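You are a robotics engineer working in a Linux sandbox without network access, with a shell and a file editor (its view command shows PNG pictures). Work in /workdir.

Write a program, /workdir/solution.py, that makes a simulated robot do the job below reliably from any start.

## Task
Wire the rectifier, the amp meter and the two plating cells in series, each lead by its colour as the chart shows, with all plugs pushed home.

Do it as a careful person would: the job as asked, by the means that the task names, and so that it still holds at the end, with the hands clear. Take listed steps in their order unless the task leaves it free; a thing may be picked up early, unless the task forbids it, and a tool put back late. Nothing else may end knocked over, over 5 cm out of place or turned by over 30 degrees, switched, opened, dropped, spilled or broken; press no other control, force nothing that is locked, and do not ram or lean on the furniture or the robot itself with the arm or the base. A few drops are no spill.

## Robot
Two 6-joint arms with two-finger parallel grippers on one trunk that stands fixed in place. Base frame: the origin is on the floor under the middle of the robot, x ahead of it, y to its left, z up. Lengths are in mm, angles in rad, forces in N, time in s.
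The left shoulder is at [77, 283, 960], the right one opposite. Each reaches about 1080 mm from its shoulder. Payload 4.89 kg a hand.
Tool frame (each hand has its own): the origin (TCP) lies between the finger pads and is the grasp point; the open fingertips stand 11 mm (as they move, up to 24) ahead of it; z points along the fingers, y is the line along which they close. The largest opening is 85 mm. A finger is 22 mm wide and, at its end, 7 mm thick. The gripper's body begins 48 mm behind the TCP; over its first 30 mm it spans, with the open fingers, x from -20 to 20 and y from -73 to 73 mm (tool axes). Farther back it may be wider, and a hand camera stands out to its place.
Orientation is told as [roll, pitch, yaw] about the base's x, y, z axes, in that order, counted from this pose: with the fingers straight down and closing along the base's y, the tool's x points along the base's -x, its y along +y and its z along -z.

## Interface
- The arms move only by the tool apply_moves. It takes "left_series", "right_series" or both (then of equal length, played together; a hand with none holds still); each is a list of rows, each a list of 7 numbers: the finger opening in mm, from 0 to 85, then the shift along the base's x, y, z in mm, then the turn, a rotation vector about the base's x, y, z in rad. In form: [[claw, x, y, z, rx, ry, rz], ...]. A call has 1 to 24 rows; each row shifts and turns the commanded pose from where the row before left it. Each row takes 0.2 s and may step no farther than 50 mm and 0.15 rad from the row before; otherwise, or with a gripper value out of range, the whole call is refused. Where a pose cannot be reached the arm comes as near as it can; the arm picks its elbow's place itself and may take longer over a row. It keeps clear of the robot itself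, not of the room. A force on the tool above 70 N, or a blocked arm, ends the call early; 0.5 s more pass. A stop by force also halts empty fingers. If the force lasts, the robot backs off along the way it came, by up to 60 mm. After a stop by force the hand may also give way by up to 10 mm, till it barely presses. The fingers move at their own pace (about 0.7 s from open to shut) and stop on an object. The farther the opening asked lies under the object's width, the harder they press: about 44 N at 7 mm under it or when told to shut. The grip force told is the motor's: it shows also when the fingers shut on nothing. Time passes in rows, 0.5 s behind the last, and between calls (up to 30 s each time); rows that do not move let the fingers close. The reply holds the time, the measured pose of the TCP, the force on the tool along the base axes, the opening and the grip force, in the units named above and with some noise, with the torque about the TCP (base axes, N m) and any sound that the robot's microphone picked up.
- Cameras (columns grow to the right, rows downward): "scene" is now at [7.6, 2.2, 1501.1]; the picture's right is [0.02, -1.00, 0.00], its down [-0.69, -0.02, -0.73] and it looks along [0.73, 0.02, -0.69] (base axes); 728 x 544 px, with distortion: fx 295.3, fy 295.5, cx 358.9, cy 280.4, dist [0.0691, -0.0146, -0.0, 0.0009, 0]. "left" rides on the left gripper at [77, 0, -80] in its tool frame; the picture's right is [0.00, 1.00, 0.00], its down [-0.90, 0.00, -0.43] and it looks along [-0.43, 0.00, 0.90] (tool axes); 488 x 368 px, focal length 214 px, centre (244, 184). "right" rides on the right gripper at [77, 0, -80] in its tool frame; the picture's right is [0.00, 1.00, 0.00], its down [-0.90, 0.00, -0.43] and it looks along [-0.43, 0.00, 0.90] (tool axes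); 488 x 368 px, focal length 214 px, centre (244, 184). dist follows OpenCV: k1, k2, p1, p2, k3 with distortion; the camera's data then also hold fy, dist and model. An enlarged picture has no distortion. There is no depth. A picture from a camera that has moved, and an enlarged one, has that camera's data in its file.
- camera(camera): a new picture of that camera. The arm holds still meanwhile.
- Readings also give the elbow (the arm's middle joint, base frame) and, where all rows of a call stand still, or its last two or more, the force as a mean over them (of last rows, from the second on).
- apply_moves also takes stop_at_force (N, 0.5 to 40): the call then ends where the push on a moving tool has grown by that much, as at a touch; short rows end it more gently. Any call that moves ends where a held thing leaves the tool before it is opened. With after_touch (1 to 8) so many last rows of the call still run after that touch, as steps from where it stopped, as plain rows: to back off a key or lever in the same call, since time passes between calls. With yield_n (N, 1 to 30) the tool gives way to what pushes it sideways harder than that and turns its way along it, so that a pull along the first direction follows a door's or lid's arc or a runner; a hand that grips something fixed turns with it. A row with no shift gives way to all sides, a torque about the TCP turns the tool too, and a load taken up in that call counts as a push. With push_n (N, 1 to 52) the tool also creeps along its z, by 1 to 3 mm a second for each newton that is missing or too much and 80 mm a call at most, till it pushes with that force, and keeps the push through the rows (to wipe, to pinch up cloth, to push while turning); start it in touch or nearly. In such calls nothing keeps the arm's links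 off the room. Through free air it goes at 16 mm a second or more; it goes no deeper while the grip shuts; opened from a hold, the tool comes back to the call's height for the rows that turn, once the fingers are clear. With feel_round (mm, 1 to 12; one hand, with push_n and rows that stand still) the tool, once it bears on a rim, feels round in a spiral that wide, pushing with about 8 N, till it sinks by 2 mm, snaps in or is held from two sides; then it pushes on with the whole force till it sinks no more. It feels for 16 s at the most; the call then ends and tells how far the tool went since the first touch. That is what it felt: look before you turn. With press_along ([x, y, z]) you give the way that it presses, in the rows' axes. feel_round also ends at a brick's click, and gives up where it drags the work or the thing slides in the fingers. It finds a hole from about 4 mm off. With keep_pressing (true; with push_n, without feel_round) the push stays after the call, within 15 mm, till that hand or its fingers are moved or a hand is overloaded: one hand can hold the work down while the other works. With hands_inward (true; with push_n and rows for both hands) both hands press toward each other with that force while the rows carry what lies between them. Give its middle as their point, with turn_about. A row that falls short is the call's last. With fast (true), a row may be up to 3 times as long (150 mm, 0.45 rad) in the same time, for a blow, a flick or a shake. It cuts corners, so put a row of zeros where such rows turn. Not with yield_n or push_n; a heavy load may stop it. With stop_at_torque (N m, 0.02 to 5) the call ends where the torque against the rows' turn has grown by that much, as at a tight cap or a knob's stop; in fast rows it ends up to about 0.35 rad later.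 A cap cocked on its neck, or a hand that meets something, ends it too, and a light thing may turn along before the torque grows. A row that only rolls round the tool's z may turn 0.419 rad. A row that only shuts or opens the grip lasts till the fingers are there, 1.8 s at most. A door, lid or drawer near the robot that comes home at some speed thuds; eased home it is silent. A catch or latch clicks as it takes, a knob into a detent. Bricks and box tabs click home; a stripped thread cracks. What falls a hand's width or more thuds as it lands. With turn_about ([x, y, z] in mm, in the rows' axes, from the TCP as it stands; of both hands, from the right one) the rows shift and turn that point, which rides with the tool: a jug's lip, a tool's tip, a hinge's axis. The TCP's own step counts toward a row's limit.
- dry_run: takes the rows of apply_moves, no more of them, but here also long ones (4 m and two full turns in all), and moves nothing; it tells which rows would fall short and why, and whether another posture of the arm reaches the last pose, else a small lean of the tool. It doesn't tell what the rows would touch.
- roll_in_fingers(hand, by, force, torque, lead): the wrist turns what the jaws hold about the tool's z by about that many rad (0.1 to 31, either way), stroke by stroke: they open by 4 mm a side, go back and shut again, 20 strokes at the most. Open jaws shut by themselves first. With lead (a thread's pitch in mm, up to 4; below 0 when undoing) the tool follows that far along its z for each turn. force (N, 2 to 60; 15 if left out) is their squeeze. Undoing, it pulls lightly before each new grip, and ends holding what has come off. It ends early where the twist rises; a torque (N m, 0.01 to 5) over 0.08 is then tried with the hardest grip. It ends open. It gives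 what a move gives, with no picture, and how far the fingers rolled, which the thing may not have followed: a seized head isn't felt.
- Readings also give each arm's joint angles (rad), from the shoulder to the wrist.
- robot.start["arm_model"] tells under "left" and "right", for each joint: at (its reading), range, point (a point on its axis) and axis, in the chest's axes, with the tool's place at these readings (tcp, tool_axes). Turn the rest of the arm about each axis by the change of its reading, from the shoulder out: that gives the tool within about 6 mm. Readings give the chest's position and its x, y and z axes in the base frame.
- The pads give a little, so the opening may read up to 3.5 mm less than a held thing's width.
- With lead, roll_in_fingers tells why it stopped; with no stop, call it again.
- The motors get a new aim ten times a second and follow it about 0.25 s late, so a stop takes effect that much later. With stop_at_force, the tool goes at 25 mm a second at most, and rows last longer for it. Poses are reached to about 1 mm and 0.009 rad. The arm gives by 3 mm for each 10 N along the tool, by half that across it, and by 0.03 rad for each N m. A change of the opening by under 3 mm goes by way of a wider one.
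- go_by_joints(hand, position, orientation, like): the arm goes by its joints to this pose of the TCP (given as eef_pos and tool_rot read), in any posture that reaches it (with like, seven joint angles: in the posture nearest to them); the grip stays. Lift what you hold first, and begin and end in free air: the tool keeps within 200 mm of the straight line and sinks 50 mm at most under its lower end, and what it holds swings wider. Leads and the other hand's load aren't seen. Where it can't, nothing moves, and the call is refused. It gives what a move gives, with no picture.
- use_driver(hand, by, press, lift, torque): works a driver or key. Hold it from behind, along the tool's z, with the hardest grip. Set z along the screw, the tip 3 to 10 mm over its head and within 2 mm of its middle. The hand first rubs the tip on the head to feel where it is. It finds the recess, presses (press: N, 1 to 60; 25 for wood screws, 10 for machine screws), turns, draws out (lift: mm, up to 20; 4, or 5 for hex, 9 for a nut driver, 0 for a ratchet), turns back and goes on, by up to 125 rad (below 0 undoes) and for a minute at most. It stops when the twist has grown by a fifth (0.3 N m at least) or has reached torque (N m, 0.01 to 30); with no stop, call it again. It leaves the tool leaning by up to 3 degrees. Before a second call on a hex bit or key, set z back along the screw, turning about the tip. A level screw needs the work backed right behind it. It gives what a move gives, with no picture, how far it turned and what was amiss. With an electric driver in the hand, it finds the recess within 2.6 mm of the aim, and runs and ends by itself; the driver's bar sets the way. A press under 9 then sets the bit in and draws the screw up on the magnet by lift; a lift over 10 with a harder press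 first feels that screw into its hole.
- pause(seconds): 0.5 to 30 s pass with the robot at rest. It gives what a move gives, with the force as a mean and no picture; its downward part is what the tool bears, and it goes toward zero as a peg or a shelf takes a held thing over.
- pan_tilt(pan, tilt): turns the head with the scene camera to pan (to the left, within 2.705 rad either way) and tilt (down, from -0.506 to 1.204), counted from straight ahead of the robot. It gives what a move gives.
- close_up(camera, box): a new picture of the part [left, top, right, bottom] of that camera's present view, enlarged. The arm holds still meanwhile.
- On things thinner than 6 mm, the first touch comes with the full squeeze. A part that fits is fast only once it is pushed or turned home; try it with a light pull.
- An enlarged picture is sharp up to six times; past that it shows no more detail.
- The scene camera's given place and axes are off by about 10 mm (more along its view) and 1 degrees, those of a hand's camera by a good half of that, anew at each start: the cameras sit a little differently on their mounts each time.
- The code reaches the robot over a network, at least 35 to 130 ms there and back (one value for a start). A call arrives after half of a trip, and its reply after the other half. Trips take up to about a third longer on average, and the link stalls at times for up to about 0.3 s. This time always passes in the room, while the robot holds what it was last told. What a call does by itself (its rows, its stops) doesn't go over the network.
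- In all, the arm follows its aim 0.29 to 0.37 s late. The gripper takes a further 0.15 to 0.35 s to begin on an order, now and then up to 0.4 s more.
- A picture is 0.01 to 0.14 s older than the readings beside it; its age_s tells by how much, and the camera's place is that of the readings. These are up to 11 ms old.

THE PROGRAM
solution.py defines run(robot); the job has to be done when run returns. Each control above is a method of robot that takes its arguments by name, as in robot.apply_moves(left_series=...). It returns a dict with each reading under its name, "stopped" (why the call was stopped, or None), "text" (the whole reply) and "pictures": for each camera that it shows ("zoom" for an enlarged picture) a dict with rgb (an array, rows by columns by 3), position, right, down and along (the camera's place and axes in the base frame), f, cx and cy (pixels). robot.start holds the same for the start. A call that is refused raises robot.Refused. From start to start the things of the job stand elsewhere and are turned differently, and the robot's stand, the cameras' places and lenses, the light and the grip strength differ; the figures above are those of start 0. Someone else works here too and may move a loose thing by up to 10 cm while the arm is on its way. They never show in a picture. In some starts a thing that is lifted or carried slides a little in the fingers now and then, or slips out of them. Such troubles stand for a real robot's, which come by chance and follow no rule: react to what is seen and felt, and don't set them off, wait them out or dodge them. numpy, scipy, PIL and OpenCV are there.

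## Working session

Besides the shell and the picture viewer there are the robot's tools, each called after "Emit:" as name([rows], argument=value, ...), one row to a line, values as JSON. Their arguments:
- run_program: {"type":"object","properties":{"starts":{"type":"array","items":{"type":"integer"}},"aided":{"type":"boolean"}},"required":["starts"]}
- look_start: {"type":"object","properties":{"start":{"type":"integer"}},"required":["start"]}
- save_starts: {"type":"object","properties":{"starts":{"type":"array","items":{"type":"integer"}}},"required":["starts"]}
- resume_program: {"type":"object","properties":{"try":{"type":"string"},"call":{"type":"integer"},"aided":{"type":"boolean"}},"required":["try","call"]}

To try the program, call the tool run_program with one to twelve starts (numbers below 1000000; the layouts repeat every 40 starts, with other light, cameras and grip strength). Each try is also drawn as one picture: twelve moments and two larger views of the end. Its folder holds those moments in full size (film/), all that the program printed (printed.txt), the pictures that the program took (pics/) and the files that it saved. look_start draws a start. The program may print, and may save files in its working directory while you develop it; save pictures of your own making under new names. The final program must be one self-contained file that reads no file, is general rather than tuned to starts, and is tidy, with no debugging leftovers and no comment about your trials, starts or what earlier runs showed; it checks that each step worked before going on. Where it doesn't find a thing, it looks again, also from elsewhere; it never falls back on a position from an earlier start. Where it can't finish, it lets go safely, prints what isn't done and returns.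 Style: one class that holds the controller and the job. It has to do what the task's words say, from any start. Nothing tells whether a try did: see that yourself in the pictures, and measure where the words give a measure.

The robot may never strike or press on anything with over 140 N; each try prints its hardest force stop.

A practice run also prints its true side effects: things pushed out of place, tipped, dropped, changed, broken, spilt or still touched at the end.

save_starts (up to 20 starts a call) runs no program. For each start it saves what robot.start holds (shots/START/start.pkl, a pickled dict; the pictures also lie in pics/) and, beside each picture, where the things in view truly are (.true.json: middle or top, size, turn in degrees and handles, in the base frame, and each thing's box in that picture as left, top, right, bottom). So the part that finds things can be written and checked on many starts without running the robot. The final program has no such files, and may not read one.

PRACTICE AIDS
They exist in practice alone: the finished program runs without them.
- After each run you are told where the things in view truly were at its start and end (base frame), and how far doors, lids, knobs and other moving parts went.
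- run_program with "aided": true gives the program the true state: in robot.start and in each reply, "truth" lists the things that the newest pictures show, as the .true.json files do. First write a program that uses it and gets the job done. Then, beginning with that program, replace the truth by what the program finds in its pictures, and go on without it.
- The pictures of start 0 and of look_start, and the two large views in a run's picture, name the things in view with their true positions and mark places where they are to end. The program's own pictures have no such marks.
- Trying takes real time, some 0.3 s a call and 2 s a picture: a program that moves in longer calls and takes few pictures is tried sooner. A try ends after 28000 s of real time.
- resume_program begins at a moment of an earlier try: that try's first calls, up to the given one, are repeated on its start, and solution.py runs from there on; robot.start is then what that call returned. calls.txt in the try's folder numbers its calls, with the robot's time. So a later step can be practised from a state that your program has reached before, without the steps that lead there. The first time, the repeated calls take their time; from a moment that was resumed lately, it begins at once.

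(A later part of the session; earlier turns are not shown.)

```bash
cd /workdir; sed -n 1,520p dev/core.py
```

```text
"""Wire the rectifier, the amp meter and the two plating cells in series.

Lengths are in mm, angles in rad, forces in N.  A "view" is a picture with its
camera's data; a plug's pose is the middle of its body and its axes (the columns
are: along the pin, to the left, up).
"""
from collections import Counter

import cv2
import numpy as np
from scipy.optimize import least_squares
from scipy.spatial.transform import Rotation

UP = np.array([0.0, 0.0, 1.0])
LEFT, RIGHT = 1, -1

# The chart: the two sockets, as (box, side of its face), that each lead joins.
CHART = {
    "red": (("rectifier", RIGHT), ("amp meter", LEFT)),         # PLUS - IN
    "yellow": (("amp meter", RIGHT), ("copper cell", LEFT)),    # OUT - ANODE
    "blue": (("copper cell", RIGHT), ("nickel cell", LEFT)),    # CATHODE - ANODE
    "black": (("rectifier", LEFT), ("nickel cell", RIGHT)),     # MINUS - CATHODE
}
# Each box: width, height, side of its red socket, tint of its face (log R/G, log B/G).
BOXES = {
    "rectifier": (160, 118, RIGHT, (-0.01, -0.01)),
    "amp meter": (120, 108, LEFT, (0.04, -0.15)),
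    "copper cell": (135, 123, LEFT, (-0.31, 0.21)),
    "nickel cell": (135, 123, LEFT, (-0.33, -0.17)),
}
BOX_DEPTH = 100
BENCH_HEIGHT = 740.0            # nominal; measured before any grasp
SOCKET_HEIGHT = 45.5            # over the bench
SOCKET_OFFSET = 32.0            # from the middle of the face
SOCKET_RADIUS = 11.0

PLUG_HALF = 6.0                 # half the width of the square body
PLUG_FRONT = 14.0               # from the middle of the body to its ends
PLUG_TIP = 31.0                 # from the middle of the body to the tip of the pin
PLUG_SEAT = 15.3                # from the middle of the body to the face, when it is home
PLUG_DIAGONAL = 16.9
EDGE_BIAS = 0.35                # pixels by which a plug's edges seem to lie too far in

GRASP_TILT = 0.35               # the hand leans back from the boxes by this much
GRASP_REACH = np.array([-0.5, 0.0, 23.5])   # where a held plug sits, in the tool's axes
GRASP_OPENING = 28.0
TOOL_DOWN = np.diag([-1.0, 1.0, -1.0])
PARK = {"left": (540, 430, 1050), "right": (540, -430, 1050)}
CLEAR_HEIGHT = 175.0            # of the TCP over the bench, to pass over the boxes
TAUT_HEIGHT = 290.0             # a lead that hangs on a finger is taut before the TCP is this high
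WIDEST_YAW = 2.0                # of the hand, either way

CARRY_GUARD = 6.0               # a box begins to slide at a little more than this
SNAG_GUARD = 3.0
HOME_PUSH = 15.0
HARDEST_PUSH = 34.0
SEATED_GAP = 2.0                # the most that a plug may seem to stand out when it is home


# ---------------------------------------------------------------- geometry

def ahead(yaw):
    return np.array([np.cos(yaw), np.sin(yaw), 0.0])


def beside(yaw):
    return np.array([-np.sin(yaw), np.cos(yaw), 0.0])


def wrap(angle):
    return (angle + np.pi) % (2 * np.pi) - np.pi


def beyond_play(vector, play):
    """What is left of a vector when its length is lessened by `play`."""
    return vector * max(1 - play / max(np.linalg.norm(vector), 1e-9), 0)


def turned(vector):
    return Rotation.from_rotvec(vector).as_matrix()


def tool_axes(yaw, tilt, roll=0.0):
    """Axes of a hand that faces `yaw`, its fingers leaning ahead by `tilt`."""
    return Rotation.from_euler("xyz", [roll, -tilt, yaw]).as_matrix() @ TOOL_DOWN


def tool_angles(axes):
    roll, pitch, yaw = Rotation.from_matrix(axes @ TOOL_DOWN).as_euler("xyz")
    return np.array([yaw, -pitch, roll])


def socket_place(face, side):
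    return face["middle"] + side * SOCKET_OFFSET * beside(face["yaw"])


# ---------------------------------------------------------------- pictures

def make_view(picture, mount):
    """The picture with its camera's pose corrected by `mount` (shift and turn)."""
    axes = np.array([picture["right"], picture["down"], picture["along"]], float)
    return {"picture": picture, "eye": picture["position"] + mount[:3] @ axes,
            "axes": turned(mount[3:]).T @ axes, "f": picture["f"],
            "centre": np.array([picture["cx"], picture["cy"]]), "layers": {}}


def project(view, points):
    local = (points - view["eye"]) @ view["axes"].T
    return local[..., :2] / np.maximum(local[..., 2:], 1.0) * view["f"] + view["centre"]


def pixel_size(view, point):
    return float((point - view["eye"]) @ view["axes"][2]) / view["f"]


def layer(view, name):
    """A picture that is high where the named colour is; made of logs, so that
    its steps depend neither on the exposure nor on the colour cast."""
    layers = view["layers"]
    if not layers:
        rgb = cv2.GaussianBlur(view["picture"]["rgb"].astype(np.float32), (0, 0), 0.6)
        red, green, blue = cv2.split(np.log(rgb + 10))
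        top = np.maximum(np.maximum(red, green), blue)
        chroma = top - np.minimum(np.minimum(red, green), blue)
        layers.update(red=np.maximum(red - green, 0), yellow=np.maximum(green - blue, 0),
                      blue=np.maximum(blue - green, 0) * 1.4,
                      black=-top - np.maximum(chroma - 0.25, 0),
                      brass=(red + green) / 2 - blue, socket=-green,
                      warm=red - green, cool=blue - green)
    return layers[name]


def sample(view, name, points):
    """The layer's values at these points in space; NaN outside the picture."""
    pixels = (project(view, points) - 0.5).astype(np.float32).reshape(-1, 2)
    count = len(pixels)
    grid = np.resize(pixels, (count // 1024 + 1, 1024, 2))
    values = cv2.remap(layer(view, name), grid, None, cv2.INTER_LINEAR,
                       borderMode=cv2.BORDER_CONSTANT, borderValue=float("nan"))
    return values.ravel()[:count].reshape(points.shape[:-1])


def without_others(view, colour, points):
    """The view with this colour's layer counted from its usual value at these points, and with the
    leads of other colours painted over by what lies beside them."""
    rises = {name: layer(view, name) - np.nanmedian(sample(view, name, points)) for name in CHART}
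    own = np.fmax(rises.pop(colour), -0.1)
    covered = np.any([rise > (0.8 if name == "black" else 0.3) for name, rise in rises.items()], 0)
    clear = cv2.erode((~covered | (own > 0.5)).astype(np.float32), np.ones((3, 3)))
    blur = 2.2 / pixel_size(view, points.reshape(-1, 3).mean(0))
    fill = cv2.GaussianBlur(own * clear, (0, 0), blur) / (cv2.GaussianBlur(clear, (0, 0), blur) + 0.01)
    return dict(view, layers=dict(view["layers"], **{colour: np.where(clear > 0, own, fill)}))


def contrast(view, name, points, normals, gap, clear=0.3):
    """From -1 to 1: how clearly the layer falls outward across these edge points."""
    fall = sample(view, name, points - gap * normals) - sample(view, name, points + gap * normals)
    return np.tanh(np.nan_to_num(fall) / clear)


def edge_offsets(view, name, points, normals, reach):
    """How far along its normal the steepest fall lies from each point, and its weight."""
    size = pixel_size(view, points.mean(0))
    offsets = np.linspace(-reach, reach, 2 * int(np.clip(2 * reach / size, 4, 30)) + 1)
    line = points[:, None] + offsets[:, None] * normals[:, None]
    gap = max(0.8 * size, 0.2) * normals[:, None]
    fall = np.nan_to_num(sample(view, name, line - gap) - sample(view, name, line + gap))
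    rows = np.arange(len(points))
    best = (fall * (1 - 0.4 * (offsets / reach) ** 2)).argmax(1)
    inner = np.clip(best, 1, len(offsets) - 2)
    before, at, after = (fall[rows, inner + k] for k in (-1, 0, 1))
    fine = np.clip((before - after) / np.minimum(2 * (before - 2 * at + after), -1e-6), -1, 1)
    weights = np.clip(at / 0.25, 0, 1) * (best == inner)
    return offsets[inner] + fine * (offsets[1] - offsets[0]), weights


def robust_step(jacobian, offsets, weights, noise, prior, spread):
    """The change that best explains the offsets, ignoring those that do not agree."""
    step = np.zeros(jacobian.shape[1])
    for scale in (8, 4, 2, 1.5, 1.5):
        trust = weights / (1 + ((offsets - jacobian @ step) / (scale * noise)) ** 2) / noise ** 2
        step = np.linalg.solve(jacobian.T * trust @ jacobian + np.diag(1 / spread ** 2),
                               jacobian.T @ (trust * offsets) + prior / spread ** 2)
    return step


def level_grid(low, high, z, step):
    xs, ys = np.arange(low[0], high[0], step), np.arange(low[1], high[1], step)
    return np.stack(np.broadcast_arrays(xs[:, None], ys[None, :], z), -1).astype(np.float32)


def peaks(score, size, least, count):
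    """Indices of the highest local maxima of a map, the highest first."""
    score = score.astype(np.float32)
    tops = np.argwhere((score >= cv2.dilate(score, np.ones((size, size)))) & (score > least))
    found = []
    for top in sorted(tops, key=lambda index: -score[tuple(index)]):
        if all(np.abs(top - other).max() > size // 2 for other in found):
            found.append(top)
        if len(found) == count:
            break
    return [tuple(top) for top in found]


# ---------------------------------------------------------------- sockets

def spokes(yaw, count, start=0.0, end=2 * np.pi):
    """Directions in a face that looks against `yaw`."""
    angles = start + (end - start) * (np.arange(count) + 0.5) / count
    return np.cos(angles)[:, None] * beside(yaw) + np.sin(angles)[:, None] * UP


def fit_disc(view, centre, yaw):
    """Refine a socket's disc.  Gives its middle, kept at its height, and the share of its
    upper rim that fits (a plug hides the lower one)."""
    normals = spokes(yaw, 48)
    jacobian = np.column_stack([normals @ beside(yaw), normals[:, 2], np.ones(len(normals))])
    noise = max(0.25 * pixel_size(view, centre), 0.12)
    middle, radius = centre.astype(float), SOCKET_RADIUS
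    for reach in (3.5, 2.0, 1.2):
        offsets, weights = edge_offsets(view, "socket", middle + radius * normals, normals, reach)
        step = robust_step(jacobian, offsets, weights, noise,
                           np.array([0, 0, SOCKET_RADIUS - radius]), np.array([5, 5, 0.1]))
        middle = middle + step[0] * beside(yaw) + step[1] * UP
        radius += step[2]
    fits = weights * (np.abs(offsets - jacobian @ step) < 2 * noise + 0.15)
    quality = float(0.8 * fits[:24].mean() + 0.2 * fits[24:].mean())
    ray = middle - view["eye"]
    return view["eye"] + ray * (centre[2] - view["eye"][2]) / ray[2], quality


def find_faces(view, low, high, z, slack):
    """Box faces in an area: a red and a black disc side by side at height z."""
    grid = level_grid(low, high, z, 2.5)
    score = np.zeros(grid.shape[:2], np.float32)
    for normal in spokes(0.0, 16).astype(np.float32):
        score += contrast(view, "socket", grid + SOCKET_RADIUS * normal, normal, 2.8) / 16
    discs = []
    for index in peaks(score, 7, 0.42, 40):
        middle, quality = fit_disc(view, grid[index], 0.0)
        if quality > 0.3:
            discs.append(middle)
    faces = []
    for left in discs:
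        for right in discs:
            span = left - right
            if span[1] > 40 and abs(np.linalg.norm(span) - 2 * SOCKET_OFFSET) < slack + 4:
                faces.append(fit_face(view, left, right))
    return [face for face in faces
            if face["quality"] > 0.6 and face["red_side"] and face["misfit"] < slack]


def fit_face(view, left, right):
    for _ in range(2):
        yaw = np.arctan2(right[0] - left[0], left[1] - right[1])
        (left, left_fit), (right, right_fit) = (fit_disc(view, p, yaw) for p in (left, right))
    yaw = np.arctan2(right[0] - left[0], left[1] - right[1])
    middle = (left + right) / 2
    plain = middle + np.linspace(-15, 15, 7)[:, None] * beside(yaw)
    tint = np.array([np.median(sample(view, name, plain)) for name in ("warm", "cool")])
    rim = 8.7 * spokes(yaw, 9, 0.3, np.pi - 0.3)
    redness = [np.median(sample(view, "warm", disc + rim)) for disc in (left, right)]
    red_side = int(np.sign(redness[0] - redness[1])) if abs(redness[0] - redness[1]) > 0.25 else 0
    return {"middle": middle, "yaw": yaw, "quality": min(left_fit, right_fit), "tint": tint,
            "red_side": red_side, "pixels": project(view, np.array([left, right])),
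            "misfit": abs(np.linalg.norm(left - right) - 2 * SOCKET_OFFSET)}


def name_faces(faces, known):
    """Tell the boxes apart by their sockets and tints, and by where they last stood."""
    costs = []
    for number, face in enumerate(faces):
        for name, (_, _, red_side, tint) in BOXES.items():
            cost = np.linalg.norm(face["tint"] - tint)
            if face["red_side"] != red_side or not cost < 0.36:
                continue
            if name in known:
                moved = np.linalg.norm(face["middle"] - known[name]["middle"])
                if moved > 135:
                    continue
                cost += moved / 300
            costs.append((cost - face["quality"] / 2, name, number))
    named, taken = {}, set()
    for _, name, number in sorted(costs):
        if name not in named and number not in taken:
            named[name] = faces[number]
            taken.add(number)
    return named


def fit_mount(sightings, faces):
    """A camera's error on its mount, from sockets seen in several pictures.

    Gives the mount, the faces as they fit best, and the misfit of each sighting.
    """
    names = sorted({name for _, name, _ in sightings})
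    spread = np.array([6, 6, 6, 0.012, 0.012, 0.012])

    def unpack(x):
        return {name: {"middle": np.array([x[7 + 3 * k], x[8 + 3 * k], x[6]]), "yaw": x[9 + 3 * k]}
                for k, name in enumerate(names)}

    def misfit(x):
        placed = unpack(x)
        return np.array([project(make_view(picture, x[:6]),
                                 np.array([socket_place(placed[name], side) for side in (LEFT, RIGHT)]))
                         - pixels for picture, name, pixels in sightings]).reshape(-1, 4)

    start = np.concatenate([np.zeros(6), [faces[names[0]]["middle"][2]]]
                           + [[*faces[name]["middle"][:2], faces[name]["yaw"]] for name in names])
    fit = least_squares(lambda x: np.append(misfit(x), 0.2 * x[:6] / spread), start,
                        loss="soft_l1", f_scale=0.3, x_scale="jac")
    return fit.x[:6], unpack(fit.x), np.abs(misfit(fit.x)).max(1)


# ---------------------------------------------------------------- plugs

def turned_part(*rings):
    """Corner points of a round part, from (place along the plug, radius) pairs."""
    return np.vstack([x * ahead(0) + radius * spokes(0.0, 16) for x, radius in rings])


def rounded_body(radius):
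    signs = np.array([[x, y, z] for x in (-1, 0, 1) for y in (-1, 0, 1) for z in (-1, 0, 1)
                      if x or y or z], float)
    ball = radius * signs / np.linalg.norm(signs, axis=1, keepdims=True)
    corners = signs[np.all(signs != 0, 1)] * (np.array([PLUG_FRONT, PLUG_HALF, PLUG_HALF]) - radius)
    return np.vstack([corner + ball[np.all(ball * corner >= 0, 1)] for corner in corners])


PLUG_PARTS = {
    "body": rounded_body(1.45),
    "sleeve": turned_part((-PLUG_FRONT, 4.3), (-24.6, 2.8)),
    "cable": turned_part((-23.0, 2.2), (-34.0, 2.2)),
    "pin": turned_part((PLUG_FRONT, 2.0), (28.2, 2.0), (29.6, 1.4), (30.2, 0.3)),
}


def plug_axes(yaw, pitch=0.0, roll=0.0):
    return Rotation.from_euler("xyz", [roll, -pitch, yaw]).as_matrix()


def plug_angles(axes):
    """Yaw, pitch (pin up) and roll; the square body repeats every quarter turn."""
    roll, pitch, yaw = Rotation.from_matrix(axes).as_euler("xyz")
    return yaw, -pitch, wrap(4 * roll) / 4


def resting_height(roll):
    return (PLUG_HALF - 1) * (abs(np.cos(roll)) + abs(np.sin(roll))) + 1


def outline(view, centre, axes, spacing):
    """Points on a plug's silhouette, their outward normals, and whether each is on the pin."""
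    rims = {}
    for part, corners in PLUG_PARTS.items():
        points = centre + corners @ axes.T
        pixels = project(view, points).astype(np.float32)
        order = cv2.convexHull(pixels, returnPoints=False).ravel()
        rims[part] = points[order], pixels[order]
    size = pixel_size(view, centre)
    found = []
    for part in ("body", "sleeve", "pin"):
        points, pixels = rims[part]
        spans = np.roll(points, -1, 0) - points
        ends = np.cumsum(np.linalg.norm(np.roll(pixels, -1, 0) - pixels, axis=1)) * size
        starts = np.append(0, ends[:-1])
        marks = np.arange(spacing / 2, ends[-1], spacing)
        edge = np.searchsorted(ends, marks)
        along = points[edge] + spans[edge] * ((marks - starts[edge]) / (ends - starts)[edge])[:, None]
        normals = np.cross(spans[edge], along - view["eye"])
        normals /= np.linalg.norm(normals, axis=1, keepdims=True)
        normals *= np.sign(np.sum(normals * (along - points.mean(0)), 1))[:, None]
        outside = project(view, along + 0.7 * normals)
        free = np.all([beyond(rims[other][1], outside) for other in rims if other != part], 0)
        found.append((along[free], normals[free], np.full(free.sum(), part == "pin")))
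    return tuple(np.concatenate(column) for column in zip(*found))


def beyond(hull, pixels):
    """Which of the pixels lie outside a convex outline (as cv2.convexHull orders it)."""
    spans = np.roll(hull, -1, 0) - hull
    to = pixels[..., None, :] - hull
    return (spans[:, 0] * to[..., 1] - spans[:, 1] * to[..., 0]).min(-1) < 0


def plug_score(view, colour, points, normals, on_pin, gap, full=0.75):
    """From 0 to 1: how well an outline (or each of a stack of them) lies on a plug
    whose colour stands out by `full`."""
    score = 0.8 * contrast(view, colour, points[..., ~on_pin, :], normals[~on_pin], gap, 0.4 * full).mean(-1)
    if on_pin.any():
        score += 0.2 * contrast(view, "brass", points[..., on_pin, :], normals[on_pin], gap).mean(-1)
    return score


def fit_plug(views, colour, centre, axes, expect, reaches, keep=None):
    """Refine a plug's pose on its outline in the views.

    `expect(centre, axes)` gives six directions of change (shift and turn, as columns),
    how far along each the likely pose lies, and how firmly.  `keep` picks outline points.
    Gives the pose and, from 0 to 1, how well each point of the outline fits.
    """
    for reach in reaches:
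        rows = []
        for view in views:
            size = pixel_size(view, centre)
            points, normals, on_pin = outline(view, centre, axes, max(size, 0.4))
            used = np.ones(len(points), bool) if keep is None else keep(points, normals, on_pin)
            for name, part in ((colour, used & ~on_pin), ("brass", used & on_pin)):
                if part.any():
                    at, out = points[part], normals[part]
                    offsets, weights = edge_offsets(view, name, at, out, max(reach, 2 * size))
                    rows.append((np.hstack([out, np.cross(at - centre, out)]), offsets + EDGE_BIAS * size,
                                 weights, np.full(len(at), 0.25 * size + 0.1)))
        if not rows:
            return centre, axes, np.zeros(1)
        jacobian, offsets, weights, noise = (np.concatenate(part) for part in zip(*rows))
        ways, prior, spread = expect(centre, axes)
        step = ways @ robust_step(jacobian @ ways, offsets, weights / 5, noise, prior, spread)
        centre, axes = centre + step[:3], turned(step[3:]) @ axes
    return centre, axes, weights * (np.abs(offsets - jacobian @ step) < 2 * noise + 0.1)


def both_ways(axes):
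    return np.kron(np.eye(2), axes)


def lying_on(bench, give):
    """What to expect of a plug on the bench; `give` lets it ride up on a cable."""
    def expect(centre, axes):
        yaw, pitch, roll = plug_angles(axes)
        prior = [0, 0, bench + resting_height(roll) - centre[2], 0, pitch, 0]
        return (both_ways(plug_axes(yaw)), np.array(prior),
                np.array([10, 10, give, 0.15, give / 20, 0.5]))
    return expect


def find_plugs(view, colour, low, high, bench, covers, count):
    """Plugs of one colour lying in an area, the clearest first; `covers` are outlines to skip."""
    grid = level_grid(low, high, bench + PLUG_HALF, 1.5)
    if np.isnan(sample(view, colour, grid)).all():
        return []
    view = without_others(view, colour, grid)
    flat = np.fmax(sample(view, colour, grid), 0)
    core = cv2.erode(flat, cv2.getStructuringElement(cv2.MORPH_ELLIPSE, (5, 5)))
    ground = cv2.morphologyEx(flat, cv2.MORPH_OPEN, np.ones((19, 19)))
    lump = cv2.GaussianBlur(np.maximum(core - ground, 0), (0, 0), 2.5)
    spots = [grid[index].astype(float) for index in peaks(lump, 17, 0.12, 60)]
    spots = [spot for spot in spots if all(beyond(cover, project(view, spot)) for cover in covers)]
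    plugs = []
    for spot in spots[:count]:
        plug = settle_plug(view, colour, spot, bench)
        if plug["score"] > 0.4:
            plugs.append(plug)
    plugs.sort(key=lambda plug: -plug["score"])
    return [plug for k, plug in enumerate(plugs)
            if all(np.linalg.norm(plug["centre"] - other["centre"]) > 11 for other in plugs[:k])]


def settle_plug(view, colour, spot, bench):
    """The plug pose that best explains a lump of its colour."""
    around = spot + level_grid((-20, -20), (20.1, 20.1), 0, 2.0)
    ground = np.nanmedian(sample(view, colour, around))
    full = max(np.nanmax(sample(view, colour, around[7:14, 7:14])) - ground, 0.75)
    shifts = level_grid((-16, -6), (16.1, 6.1), 0, 2.0).reshape(-1, 3)
    guesses = []
    for yaw in np.arange(-np.pi, np.pi, np.pi / 15):
        points, normals, on_pin = outline(view, spot, plug_axes(yaw), 2.2)
        moved = shifts @ plug_axes(yaw).T
        scores = plug_score(view, colour, points + moved[:, None], normals, on_pin, 2.2, full)
        guesses.append((scores.max(), yaw, spot + moved[scores.argmax()]))
    best = max(guesses, key=lambda guess: guess[0])
    rival = max((guess for guess in guesses if abs(wrap(guess[1] - best[1])) > 1.2),
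                key=lambda guess: guess[0])
    plugs = []
    for (_, yaw, start), roll in ((best, 0.0), (best, np.pi / 4), (rival, 0.0)):
        centre, axes, _ = fit_plug([view], colour, start, plug_axes(yaw, 0, roll),
                                   lying_on(bench, 0.3), (3.5, 2.5, 1.5))
        plugs.append({"colour": colour, "centre": centre, "axes": axes,
                      "score": plug_likeness(view, colour, centre, axes, ground, full)})
    return max(plugs, key=lambda plug: plug["score"])


def plug_likeness(view, colour, centre, axes, ground, full):
    """From 0 to 1: how well a plug at this pose explains the picture, with its edges, its
    sleeve and its filled body."""
    gap = max(1.4 * pixel_size(view, centre), 1.2)
    edges = plug_score(view, colour, *outline(view, centre, axes, 1.0), gap, full)
    behind, before = (sample(view, colour, centre + np.linspace(*span, 5)[:, None] * axes[:, 0]).mean()
                      for span in ((-18, -28), (24, 36)))
    top = sample(view, colour, centre + level_grid((-12, -4.5), (12.1, 4.6), PLUG_HALF / 2, 1.5) @ axes.T)
    filled = np.clip(np.nan_to_num(top - ground) / (0.6 * full), 0, 1).mean()
    return float((0.8 * edges + 0.2 * np.tanh(np.nan_to_num(behind - before) / (0.4 * full))) * (1 + filled) / 2)


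def fit_held(view, colour, tool, opening):
    """The pose of the plug between the fingers of a hand at `tool`, and how well it fits."""
    place, hand = tool
    fingers = [cv2.convexHull(project(view, place + np.array(
        [[x, side * y, z] for x in (-11, 11) for y in (opening / 2, 20) for z in (-14, 24)])
        @ hand.T).astype(np.float32))[:, 0] for side in (LEFT, RIGHT)]

    def clear_of_fingers(points, normals, _):
        outside = project(view, points + 0.6 * normals)
        return beyond(fingers[0], outside) & beyond(fingers[1], outside)

    level = hand @ tool_axes(0, GRASP_TILT).T
    usual = place + hand @ GRASP_REACH

    def between_pads(centre, axes):
        ways = np.column_stack([axes[:, 0], hand[:, 1], np.cross(axes[:, 0], hand[:, 1])])
        prior = np.append((usual - centre) @ ways, np.cross(axes[:, 0], level[:, 0]) @ ways)
        return both_ways(ways), prior, np.array([4, 1.0, 3, 0.1, 0.15, 0.03])

    def likelihood(fit):
        centre, axes, fits = fit
        strangeness = np.linalg.norm(centre - usual) / 8 + np.linalg.norm(axes[:, 0] - level[:, 0]) / 0.35
        return fits.sum() * fits.mean() * (1 - 0.08 * strangeness)

    shifts = np.array([[x, 0, z] for x in np.arange(-10, 10.1, 1) for z in np.arange(-7, 7.1, 1)])
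```

```bash
cd /workdir; sed -n 520,960p dev/core.py
```

```text
    shifts = np.array([[x, 0, z] for x in np.arange(-10, 10.1, 1) for z in np.arange(-7, 7.1, 1)])
    near = np.linalg.norm(shifts, axis=1) < 2.5
    shifts = shifts @ level.T
    roll = np.pi / 4 - np.arccos(np.clip(opening / PLUG_DIAGONAL, 0, 1))
    guesses = []
    for pitch in np.arange(-6, 7) * 0.07:
        for turn in (roll, -roll) if opening > 2 * PLUG_HALF + 0.6 else (0.0,):
            axes = level @ plug_axes(0, pitch, turn)
            points, normals, on_pin = outline(view, usual, axes, 0.8)
            used = clear_of_fingers(points, normals, on_pin)
            scores = plug_score(view, colour, points[used] + shifts[:, None], normals[used], on_pin[used], 0.8)
            guesses.append((usual + shifts[scores.argmax()], axes))
            if abs(pitch) < 0.15:
                guesses.append((usual + shifts[near][scores[near].argmax()], axes))
    return max((fit_plug([view], colour, centre, axes, between_pads, (2.0, 1.2, 0.7, 0.5), clear_of_fingers)
                for centre, axes in guesses), key=likelihood)


def seated_gap(view, colour, socket, yaw):
    """How far the plug of this colour stands out of a socket; infinite if there is none.

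    It is told from the plug's rear half, which shows against the plain bench.
    """
    along = ahead(yaw)
    home = socket - PLUG_SEAT * along
    view = without_others(view, colour, level_grid(home - (35, 25, 0), home + (-5, 25, 0), home[2], 2.0))
    gaps = np.arange(-3.0, PLUG_TIP - PLUG_FRONT, 0.5)
    guesses = []
    for roll in np.arange(-1, 3) * np.pi / 8:
        for swing in (-0.06, 0, 0.06):
            axes = plug_axes(yaw + swing, 0, roll)
            centre = socket - PLUG_SEAT * axes[:, 0]
            points, normals, _ = outline(view, centre, axes, 0.6)
            rear = (points - centre) @ along < 0
            points, normals = points[rear], normals[rear]
            fits = contrast(view, colour, points - gaps[:, None, None] * along, normals, 0.8)
            scores = np.average(fits, 1, 1 + 4 * (normals @ along) ** 2)
            guesses.append((scores.max(), centre - gaps[scores.argmax()] * along, axes))
    score, centre, axes = max(guesses, key=lambda guess: guess[0])
    if score < 0.45:
        return np.inf

    def in_socket(centre, axes):
        ways = plug_axes(yaw)
        prior = np.append((home - centre) @ ways, np.cross(axes[:, 0], along) @ ways)
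        return both_ways(ways), prior, np.array([20, 1.0, 0.05, 0.5, 0.005, 0.05])

    centre, _, _ = fit_plug([view], colour, centre, axes, in_socket, (1.2, 0.8),
                            lambda points, normals, on_pin: (points - centre) @ along < 0)
    return float((home - centre) @ along)


def fit_head_mount(view, seen, faces):
    """The head camera's error on its mount, from sockets whose places are known."""
    places = np.array([socket_place(faces[name], side) for name in seen for side in (LEFT, RIGHT)])
    pixels = np.concatenate([face["pixels"] for face in seen.values()])
    spread = np.array([8, 8, 8, 0.015, 0.015, 0.015])
    return least_squares(
        lambda x: np.append(project(make_view(view["picture"], x), places) - pixels, 0.7 * x / spread),
        np.zeros(6), loss="cauchy", f_scale=2.0, x_scale=spread).x


# ---------------------------------------------------------------- room for the hand

def box_block(name, face, bench):
    """A box as a block: its middle, axes and half sizes."""
    width, height = BOXES[name][:2]
    middle = np.array([*face["middle"][:2], bench + height / 2]) + BOX_DEPTH / 2 * ahead(face["yaw"])
    return middle, plug_axes(face["yaw"]), np.array([BOX_DEPTH, width, height]) / 2


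def plug_blocks(plug):
    """A plug as two blocks: its body, and its pin and sleeve."""
    axes = plug_axes(plug_angles(plug["axes"])[0])
    return [(plug["centre"], axes, np.array(half)) for half in ((PLUG_FRONT, 6.5, 7.0), (PLUG_TIP, 3.0, 4.0))]


def finger_blocks(place, axes, opening):
    return [(place + axes @ (0, side * (opening / 2 + 16), -12), axes, np.array([13, 17, 37]))
            for side in (LEFT, RIGHT)]


def block_outline(view, block):
    middle, axes, half = block
    corners = np.array([[x, y, z] for x in (-1, 1) for y in (-1, 1) for z in (-1, 1)]) * half
    return cv2.convexHull(project(view, middle + corners @ axes.T).astype(np.float32))[:, 0]


def hand_points(opening):
    """Points on the fingers, the gripper's body and its camera, in the tool's axes."""
    inner = opening / 2
    slabs = [((-11, 11), (inner, inner + 7), 24), ((-11, 11), (inner, inner + 7), 8),
             ((-11, 11), (inner, inner + 10), -8), ((-15, 15), (inner, inner + 28), -25),
             ((-20, 20), (0, 68), -48), ((-20, 20), (0, 68), -78), ((-42, 42), (0, 45), -85),
             ((-45, 45), (0, 45), -125), ((-45, 45), (0, 45), -170),
             ((55, 100), (0, 28), -60), ((55, 100), (0, 28), -105)]
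    return np.array([[x, side * y, z] for xs, ys, z in slabs for x in np.linspace(*xs, 4)
                     for y in np.linspace(*ys, 3) for side in (LEFT, RIGHT)])


def clearance(points, blocks):
    """The least distance to the blocks as these points come straight down to their places."""
    least = np.inf
    for middle, axes, half in blocks:
        local = (points - middle) @ axes
        local[:, :2] = np.abs(local[:, :2])
        outside = local - half
        distances = np.linalg.norm(np.maximum(outside, 0), axis=1) + np.minimum(outside.max(1), 0)
        least = min(least, distances.min())
    return least


def hanging_course(face, side, other):
    """Points under a lead that hangs from this socket, as far as it bends round toward `other`."""
    socket, back = socket_place(face, side), -ahead(face["yaw"])
    span = (other - socket) @ beside(face["yaw"])
    inward, radius = np.sign(span) * beside(face["yaw"]), min(abs(span) / 2, 110)
    return np.array([socket + far * back for far in np.arange(25, 95, 7)]
                    + [socket + 95 * back + radius * (np.sin(angle) * back + (1 - np.cos(angle)) * inward)
                       for angle in np.linspace(0, np.pi / 2, 14)])


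def distance_to(points, place):
    """The level distance to the nearest of the points."""
    return min((np.linalg.norm((point - place)[:2]) for point in points), default=np.inf)


def nearness(points, place):
    """From 0 to 1: how much something at these points would be in the way of fingers at `place`."""
    return np.clip((48 - distance_to(points, place)) / 26, 0, 1)


def plan_grasp(plug, boxes, others, tried):
    """The best way to take a lying plug with the hand clear of the boxes and other plugs;
    `tried` counts the ways that have failed.

    Only a `fit` grasp can insert the plug; another serves to lay it elsewhere.
    """
    yaw, pitch, roll = plug_angles(plug["axes"])
    bottom = plug["centre"][2] - resting_height(roll)
    ways = [(True, skew, GRASP_TILT + np.clip(pitch, -0.3, 0.3), back, 12 * abs(skew) + back / 2)
            for skew in (0, -0.3, 0.3) for back in (0, 6)]
    ways += [(False, turn + skew, tilt, back, 14 + 6 * abs(skew) + 8 * abs(tilt - GRASP_TILT) + back / 9)
             for turn in (0, np.pi) for tilt in (0, GRASP_TILT, 0.7)
             for skew, back in ((0, 0), (0, 27), (-0.6, 27), (0.6, 27))]
    grasps = []
    for way, (fit, turn, tilt, back, cost) in enumerate(ways):
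        heading = wrap(yaw + turn)
        axes = tool_axes(heading, tilt)
        for opening in (GRASP_OPENING, 20.0) if abs(np.sin(turn)) < 0.1 else (GRASP_OPENING,):
            points = hand_points(opening) @ axes.T
            place = plug["centre"] - back * ahead(yaw) - axes @ GRASP_REACH
            place[2] = max(bottom + 1.4 - points[:, 2].min(), place[2] - 3)
            box_room, plug_room = clearance(place + points, boxes) - 8, clearance(place + points, others) - 1
            grasps.append({"place": place, "axes": axes, "opening": opening, "fit": fit, "way": way,
                           "width": 10 if back < PLUG_FRONT else 2.5, "room": box_room,
                           "cost": cost + (GRASP_OPENING - opening) / 8 + 12 * tried[way]
                           + 6 * max(-box_room, 0) + 3 * max(-plug_room, 0)
                           + 30 * max(abs(heading) - WIDEST_YAW, 0)})
    return min(grasps, key=lambda grasp: grasp["cost"])


def overhang(hanging, place, plug, aside=0.0):
    """By how much the fingers at `place` and the plug's pin are too near the hanging leads."""
    pin = min(distance_to(hanging, plug["centre"] + aside + far * plug["axes"][:, 0]) for far in (15, PLUG_TIP))
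    return max(32 - distance_to(hanging, place + aside), 20 - pin)


def way_out(grasp, plug, hanging, blocks, toward):
    """The level step from a grasp to where the fingers and the plug are clear of the hanging leads."""
    fingers = grasp["place"] + 14 * UP + hand_points(0) @ grasp["axes"].T
    toward = toward / np.linalg.norm(toward)
    return min((far * ahead(angle) for far in (0, 10, 20, 30, 40) for angle in np.arange(12) * np.pi / 6),
               key=lambda aside: max(overhang(hanging, grasp["place"], plug, aside), 0)
               + 0.25 * np.linalg.norm(aside) - 0.1 * aside @ toward
               + 4 * max(6 - clearance(fingers + aside, blocks), 0))


# ---------------------------------------------------------------- the job

class Wiring:
    """The controller and the job.  A step that fails raises RuntimeError; the job then lets
    go, looks afresh and tries again."""

    def __init__(self, robot):
        self.robot = robot
        self.state = dict(robot.start)
        self.opening = {hand: float(self.state[hand + "_finger_gap"]) for hand in PARK}
        self.mounts = {camera: np.zeros(6) for camera in ("scene", *PARK)}
        self.bench = dict.fromkeys(self.mounts, BENCH_HEIGHT)   # as each camera measures it
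        self.head_picture = robot.start["pictures"]["scene"]
        self.start_poses = {hand: self.pose(hand) for hand in PARK}
        self.faces = {}         # box -> where its face is
        self.hands = {}         # box -> the hand that serves it
        self.colours = {socket: colour for colour, sockets in CHART.items() for socket in sockets}
        self.gaps = {}          # socket with a plug in it -> how far that stands off the face
        self.pressed = set()    # the sockets whose plugs were felt to go home
        self.lying = []         # the plugs seen on the bench
        self.refuted = []       # where the head saw a plug, but a hand found none
        self.misses = 0         # searches that found no plug
        self.failures = Counter()                               # by socket
        self.tried = {socket: Counter() for socket in self.colours}     # the grasps that failed
        self.among_leads = set()    # the hands that have been down, and may have caught a lead
        self.lay_at = None      # the tool's pose for setting down the held plug

    # ------------------------------------------------------------ moving

    def call(self, control, **arguments):
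        reply = getattr(self.robot, control)(**arguments)
        self.state.update(reply)
        return reply

    def pose(self, hand):
        axes = Rotation.from_euler("xyz", self.state[hand + "_tool_rot"]).as_matrix() @ TOOL_DOWN
        return np.array(self.state[hand + "_eef_pos"], float), axes

    def load(self, hand):
        """The force and the torque (N mm) on the tool."""
        return np.array([self.state[hand + "_contact_force"], self.state[hand + "_moment"]]) * [[1], [1000]]

    def row(self, hand, shift=(0, 0, 0), turn=(0, 0, 0)):
        return [min(self.opening[hand], 85.0), *map(float, shift), *map(float, turn)]

    def play(self, hand, rows, **options):
        """Run rows; False if they were stopped."""
        return not any(self.call("apply_moves", **{hand + "_series": rows[first:first + 24]},
                                 **options)["stopped"] for first in range(0, len(rows), 24))

    def move(self, hand, place, axes=None, guard=None):
        """Go straight to a pose and settle; False if stopped or short.  `guard` is the force
        to stop at.  The hand turns by way of facing ahead, never round the back."""
        last = tool_angles(self.pose(hand)[1] if axes is None else axes)
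        for _ in range(2):
            here, now = self.pose(hand)
            first = tool_angles(now)
            count = int(max(np.linalg.norm(place - here) / 40, np.abs(last - first).sum() / 0.14)) + 1
            steps = [tool_axes(*angles) for angles in np.linspace(first, last, count + 1)]
            rows = [self.row(hand, (place - here) / count, Rotation.from_matrix(after @ before.T).as_rotvec())
                    for before, after in zip(steps, steps[1:])]
            if not self.play(hand, rows + [self.row(hand)], **({"stop_at_force": guard} if guard else {})):
                return False
            short = np.linalg.norm(self.pose(hand)[0] - place)
            if short < 2.5 or (guard and np.linalg.norm(self.load(hand)[0]) > guard):
                break
        return short < 4

    def grip(self, hand, opening):
        self.opening[hand] = float(opening)
        self.play(hand, [self.row(hand)])

    def holding(self, hand, width=2.5):
        return self.opening[hand] == 0 and self.state[hand + "_finger_gap"] > width

    def over_bench(self, hand, place, height):
        return np.append(place[:2], self.bench[hand] + height)

    def withdraw(self, hand):
        """Take the empty hand up out of the leads.  Opened wide, it sheds one that it has caught."""
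        here = self.pose(hand)[0]
        for back, left in ((0, 0), (0, 0), (40, -40), (40, 40), (90, -70), (90, 70)):
            spot = here + (-back, left, 0)
            self.move(hand, self.over_bench(hand, spot, 140), guard=CARRY_GUARD - 1)
            self.grip(hand, 85)
            self.move(hand, self.over_bench(hand, spot - 50 * ahead(0), TAUT_HEIGHT), guard=SNAG_GUARD)
            if not self.state["stopped"]:
                self.among_leads.discard(hand)
                return
        raise RuntimeError("something holds the %s hand down" % hand)

    def rise(self, hand):
        """Take the hand up till it is clear of the boxes and the leads."""
        here = self.pose(hand)[0]
        if hand in self.among_leads:
            self.withdraw(hand)
        elif here[2] < self.bench[hand] + CLEAR_HEIGHT - 10:
            self.move(hand, self.over_bench(hand, here, CLEAR_HEIGHT))

    def travel(self, hand, place, axes):
        """Bring the empty hand to a pose, or as near as it reaches, from above."""
        self.rise(hand)
        over = np.append(place[:2], max(place[2], self.bench[hand] + CLEAR_HEIGHT))
        self.move(hand, over, axes)
        if over[2] > place[2] and not self.state["stopped"]:
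            self.move(hand, place, axes, guard=15)
        if self.state["stopped"]:
            raise RuntimeError("the %s hand met something on its way" % hand)

    def carry(self, hand, place, axes=None):
        arrived = self.move(hand, place, axes, CARRY_GUARD)
        if not self.holding(hand):
            raise RuntimeError("the plug slipped out of the fingers")
        if not arrived:
            raise RuntimeError("the plug or its lead was held back")

    def park(self, hand):
        if np.linalg.norm(self.pose(hand)[0] - PARK[hand]) > 10:
            self.rise(hand)
            self.move(hand, np.array(PARK[hand], float), tool_axes(0, 0))

    # ------------------------------------------------------------ looking

    def look(self, camera, points=None):
        """A new view; given points, it is enlarged to the part that holds them."""
        if points is None:
            picture = self.call("camera", camera=camera)["pictures"][camera]
        else:
            whole = self.head_picture if camera == "scene" else self.hand_picture(camera)
            pixels = project(make_view(whole, self.mounts[camera]), np.array(points))
            box = np.clip([pixels.min(0), pixels.max(0) + 1], 0, whole["rgb"].shape[1::-1])
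            picture = self.call("close_up", camera=camera, box=box.astype(int).ravel().tolist())["pictures"]["zoom"]
        return make_view(picture, self.mounts[camera])

    def hand_picture(self, hand):
        """The hand's first picture, with its camera's data moved to where the hand is now."""
        picture = self.robot.start["pictures"][hand]
        (start, start_axes), (place, axes) = self.start_poses[hand], self.pose(hand)
        turn = axes @ start_axes.T
        return dict(picture, position=place + turn @ (picture["position"] - start),
                    **{name: turn @ picture[name] for name in ("right", "down", "along")})

    def overview(self, low, high):
        """This part of the bench from the head."""
        return self.look("scene", [[x, y, BENCH_HEIGHT + z] for x in (low[0], high[0])
                                   for y in (low[1], high[1]) for z in (0, 80)])

    def turn_head(self, pan, tilt):
        self.call("pan_tilt", pan=pan, tilt=tilt)
        self.call("pause", seconds=0.5)
        self.head_picture = self.look("scene")["picture"]

    def see_faces(self, camera, view, low, high, slack=2.5):
        faces = find_faces(view, low, high, self.bench[camera] + SOCKET_HEIGHT, slack)
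        return name_faces(faces, self.faces)

    def work_area(self, front, back, sides):
        middles = np.array([face["middle"][:2] for face in self.faces.values()])
        return middles.min(0) - (front, sides), middles.max(0) + (back, sides)

    def seated_plug(self, socket):
        face = self.faces[socket[0]]
        return {"centre": socket_place(face, socket[1]) - (PLUG_SEAT + self.gaps[socket]) * ahead(face["yaw"]),
                "axes": plug_axes(face["yaw"])}

    def blocks(self, camera):
        """What stands on the bench: the boxes and the plugs in their sockets."""
        return ([box_block(name, face, self.bench[camera]) for name, face in self.faces.items()],
                [block for socket in self.gaps for block in plug_blocks(self.seated_plug(socket))])

    def course(self, socket):
        other = next(end for end in CHART[self.colours[socket]] if end != socket)
        return hanging_course(self.faces[socket[0]], socket[1], self.place_of(other))

    def hanging(self, but):
        """Points under the leads that hang from their sockets, but for one colour."""
        return [point for socket in self.gaps if self.colours[socket] != but for point in self.course(socket)]

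    def see_plugs(self, camera, view, colour, low, high):
        boxes, seated = self.blocks(camera)
        boxes = [(middle, axes, half + (2, 12, 0)) for middle, axes, half in boxes]
        fingers = finger_blocks(*self.pose(camera), self.opening[camera]) if camera in PARK else []
        covers = [block_outline(view, block) for block in boxes + seated + fingers]
        return find_plugs(view, colour, low, high, self.bench[camera], covers, 8)

    def unplugged(self, colour):
        return [socket for socket in CHART[colour] if socket not in self.gaps]

    def find_boxes(self):
        """Find the four boxes from the head, and share them out between the hands."""
        for pan, tilt in ((0.0, 0.72), (0.25, 0.62), (-0.25, 0.62), (0.0, 0.55)):
            self.turn_head(pan, tilt)
            middle = 850 * ahead(pan)[:2]
            for reach in ((230, 520), (330, 750)):
                low, high = middle - reach, middle + reach
                self.faces.update(self.see_faces("scene", self.overview(low, high), low, high, 5))
                if len(self.faces) == len(BOXES):
                    row = sorted(self.faces, key=lambda name: -self.faces[name]["middle"][1])
                    self.hands = dict(zip(row, ("left", "left", "right", "right")))
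                    return
        raise RuntimeError("not found: " + ", ".join(name for name in BOXES if name not in self.faces))

    def calibrate_hand(self, hand):
        """Measure how the hand's camera sits, and the bench's height, on its boxes' sockets."""
        names = [name for name in self.hands if self.hands[name] == hand]
        for _ in range(3):
            sightings = []
            for back, height, yaw, tilt in ((130, 200, 0, 0.55), (115, 180, 0.6, 0.65), (55, 190, 0, 0.2),
                                            (115, 180, -0.6, 0.65), (130, 170, 0, 0.9)):
                middle = np.mean([self.faces[name]["middle"] for name in names], 0)
                self.travel(hand, middle - back * ahead(yaw) + (height - SOCKET_HEIGHT) * UP,
                            tool_axes(yaw, tilt))
                view = self.look(hand)
                seen = self.see_faces(hand, view, middle[:2] - (170, 300), middle[:2] + (170, 300), 8)
                seen = {name: seen[name] for name in names if name in seen}
                sightings += [(view["picture"], name, face["pixels"]) for name, face in seen.items()]
                self.faces.update(seen)
            if len(sightings) < 6:
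                continue
            _, faces, misfit = fit_mount(sightings, self.faces)
            good = [sighting for sighting, off in zip(sightings, misfit) if off < 1.0]
            if len(good) >= max(6, 0.85 * len(sightings)) and len({id(seen[0]) for seen in good}) >= 4:
                self.mounts[hand], faces, _ = fit_mount(good, faces)
                self.faces.update(faces)
                self.bench[hand] = next(iter(faces.values()))["middle"][2] - SOCKET_HEIGHT
                return
        raise RuntimeError("the %s hand's camera could not be calibrated" % hand)

    def calibrate_head(self):
        """Measure how the head's camera sits, on the sockets that the hands have measured."""
        self.bench["scene"] = (self.bench["left"] + self.bench["right"]) / 2
        view = self.overview(*self.work_area(330, 60, 220))
        seen = self.see_faces("scene", view, *self.work_area(130, 130, 170), 5)
        if len(seen) >= 2:
            self.mounts["scene"] = fit_head_mount(view, seen, self.faces)

    def survey(self):
        """From the head: where the boxes stand now, and which plugs still lie on the bench."""
        for hand in PARK:
            self.park(hand)
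        self.lying = []
        for front, sides, least in ((330, 220, 0.73), (400, 330, 0.78)):
            low, high = self.work_area(front, 60, sides)
            view = self.overview(low, high)
            for name, face in self.see_faces("scene", view, *self.work_area(130, 130, 170), 4).items():
                if np.linalg.norm(face["middle"] - self.faces[name]["middle"]) > 8:
                    self.faces[name] = face
            for colour in filter(self.unplugged, CHART):
                self.note_plugs([plug for plug in self.see_plugs("scene", view, colour, low, high) if plug["score"]
                                 > (least if distance_to(self.refuted, plug["centre"]) > 15 else 0.82)])
            if len(self.lying) + len(self.gaps) == len(self.colours):
                return

    def note_plugs(self, plugs):
        """Add these to the lying plugs, as far as they are new and their lead still lacks one."""
        for plug in plugs:
            known = [lying["centre"] for lying in self.lying if lying["colour"] == plug["colour"]]
            if len(known) < len(self.unplugged(plug["colour"])) and distance_to(known, plug["centre"]) > 15:
                self.lying.append(plug)

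    def search(self):
        """Look for a missing plug with the hands: in its socket, then all over the bench before the boxes."""
        for name in {name for name, _ in self.open_sockets()}:
```

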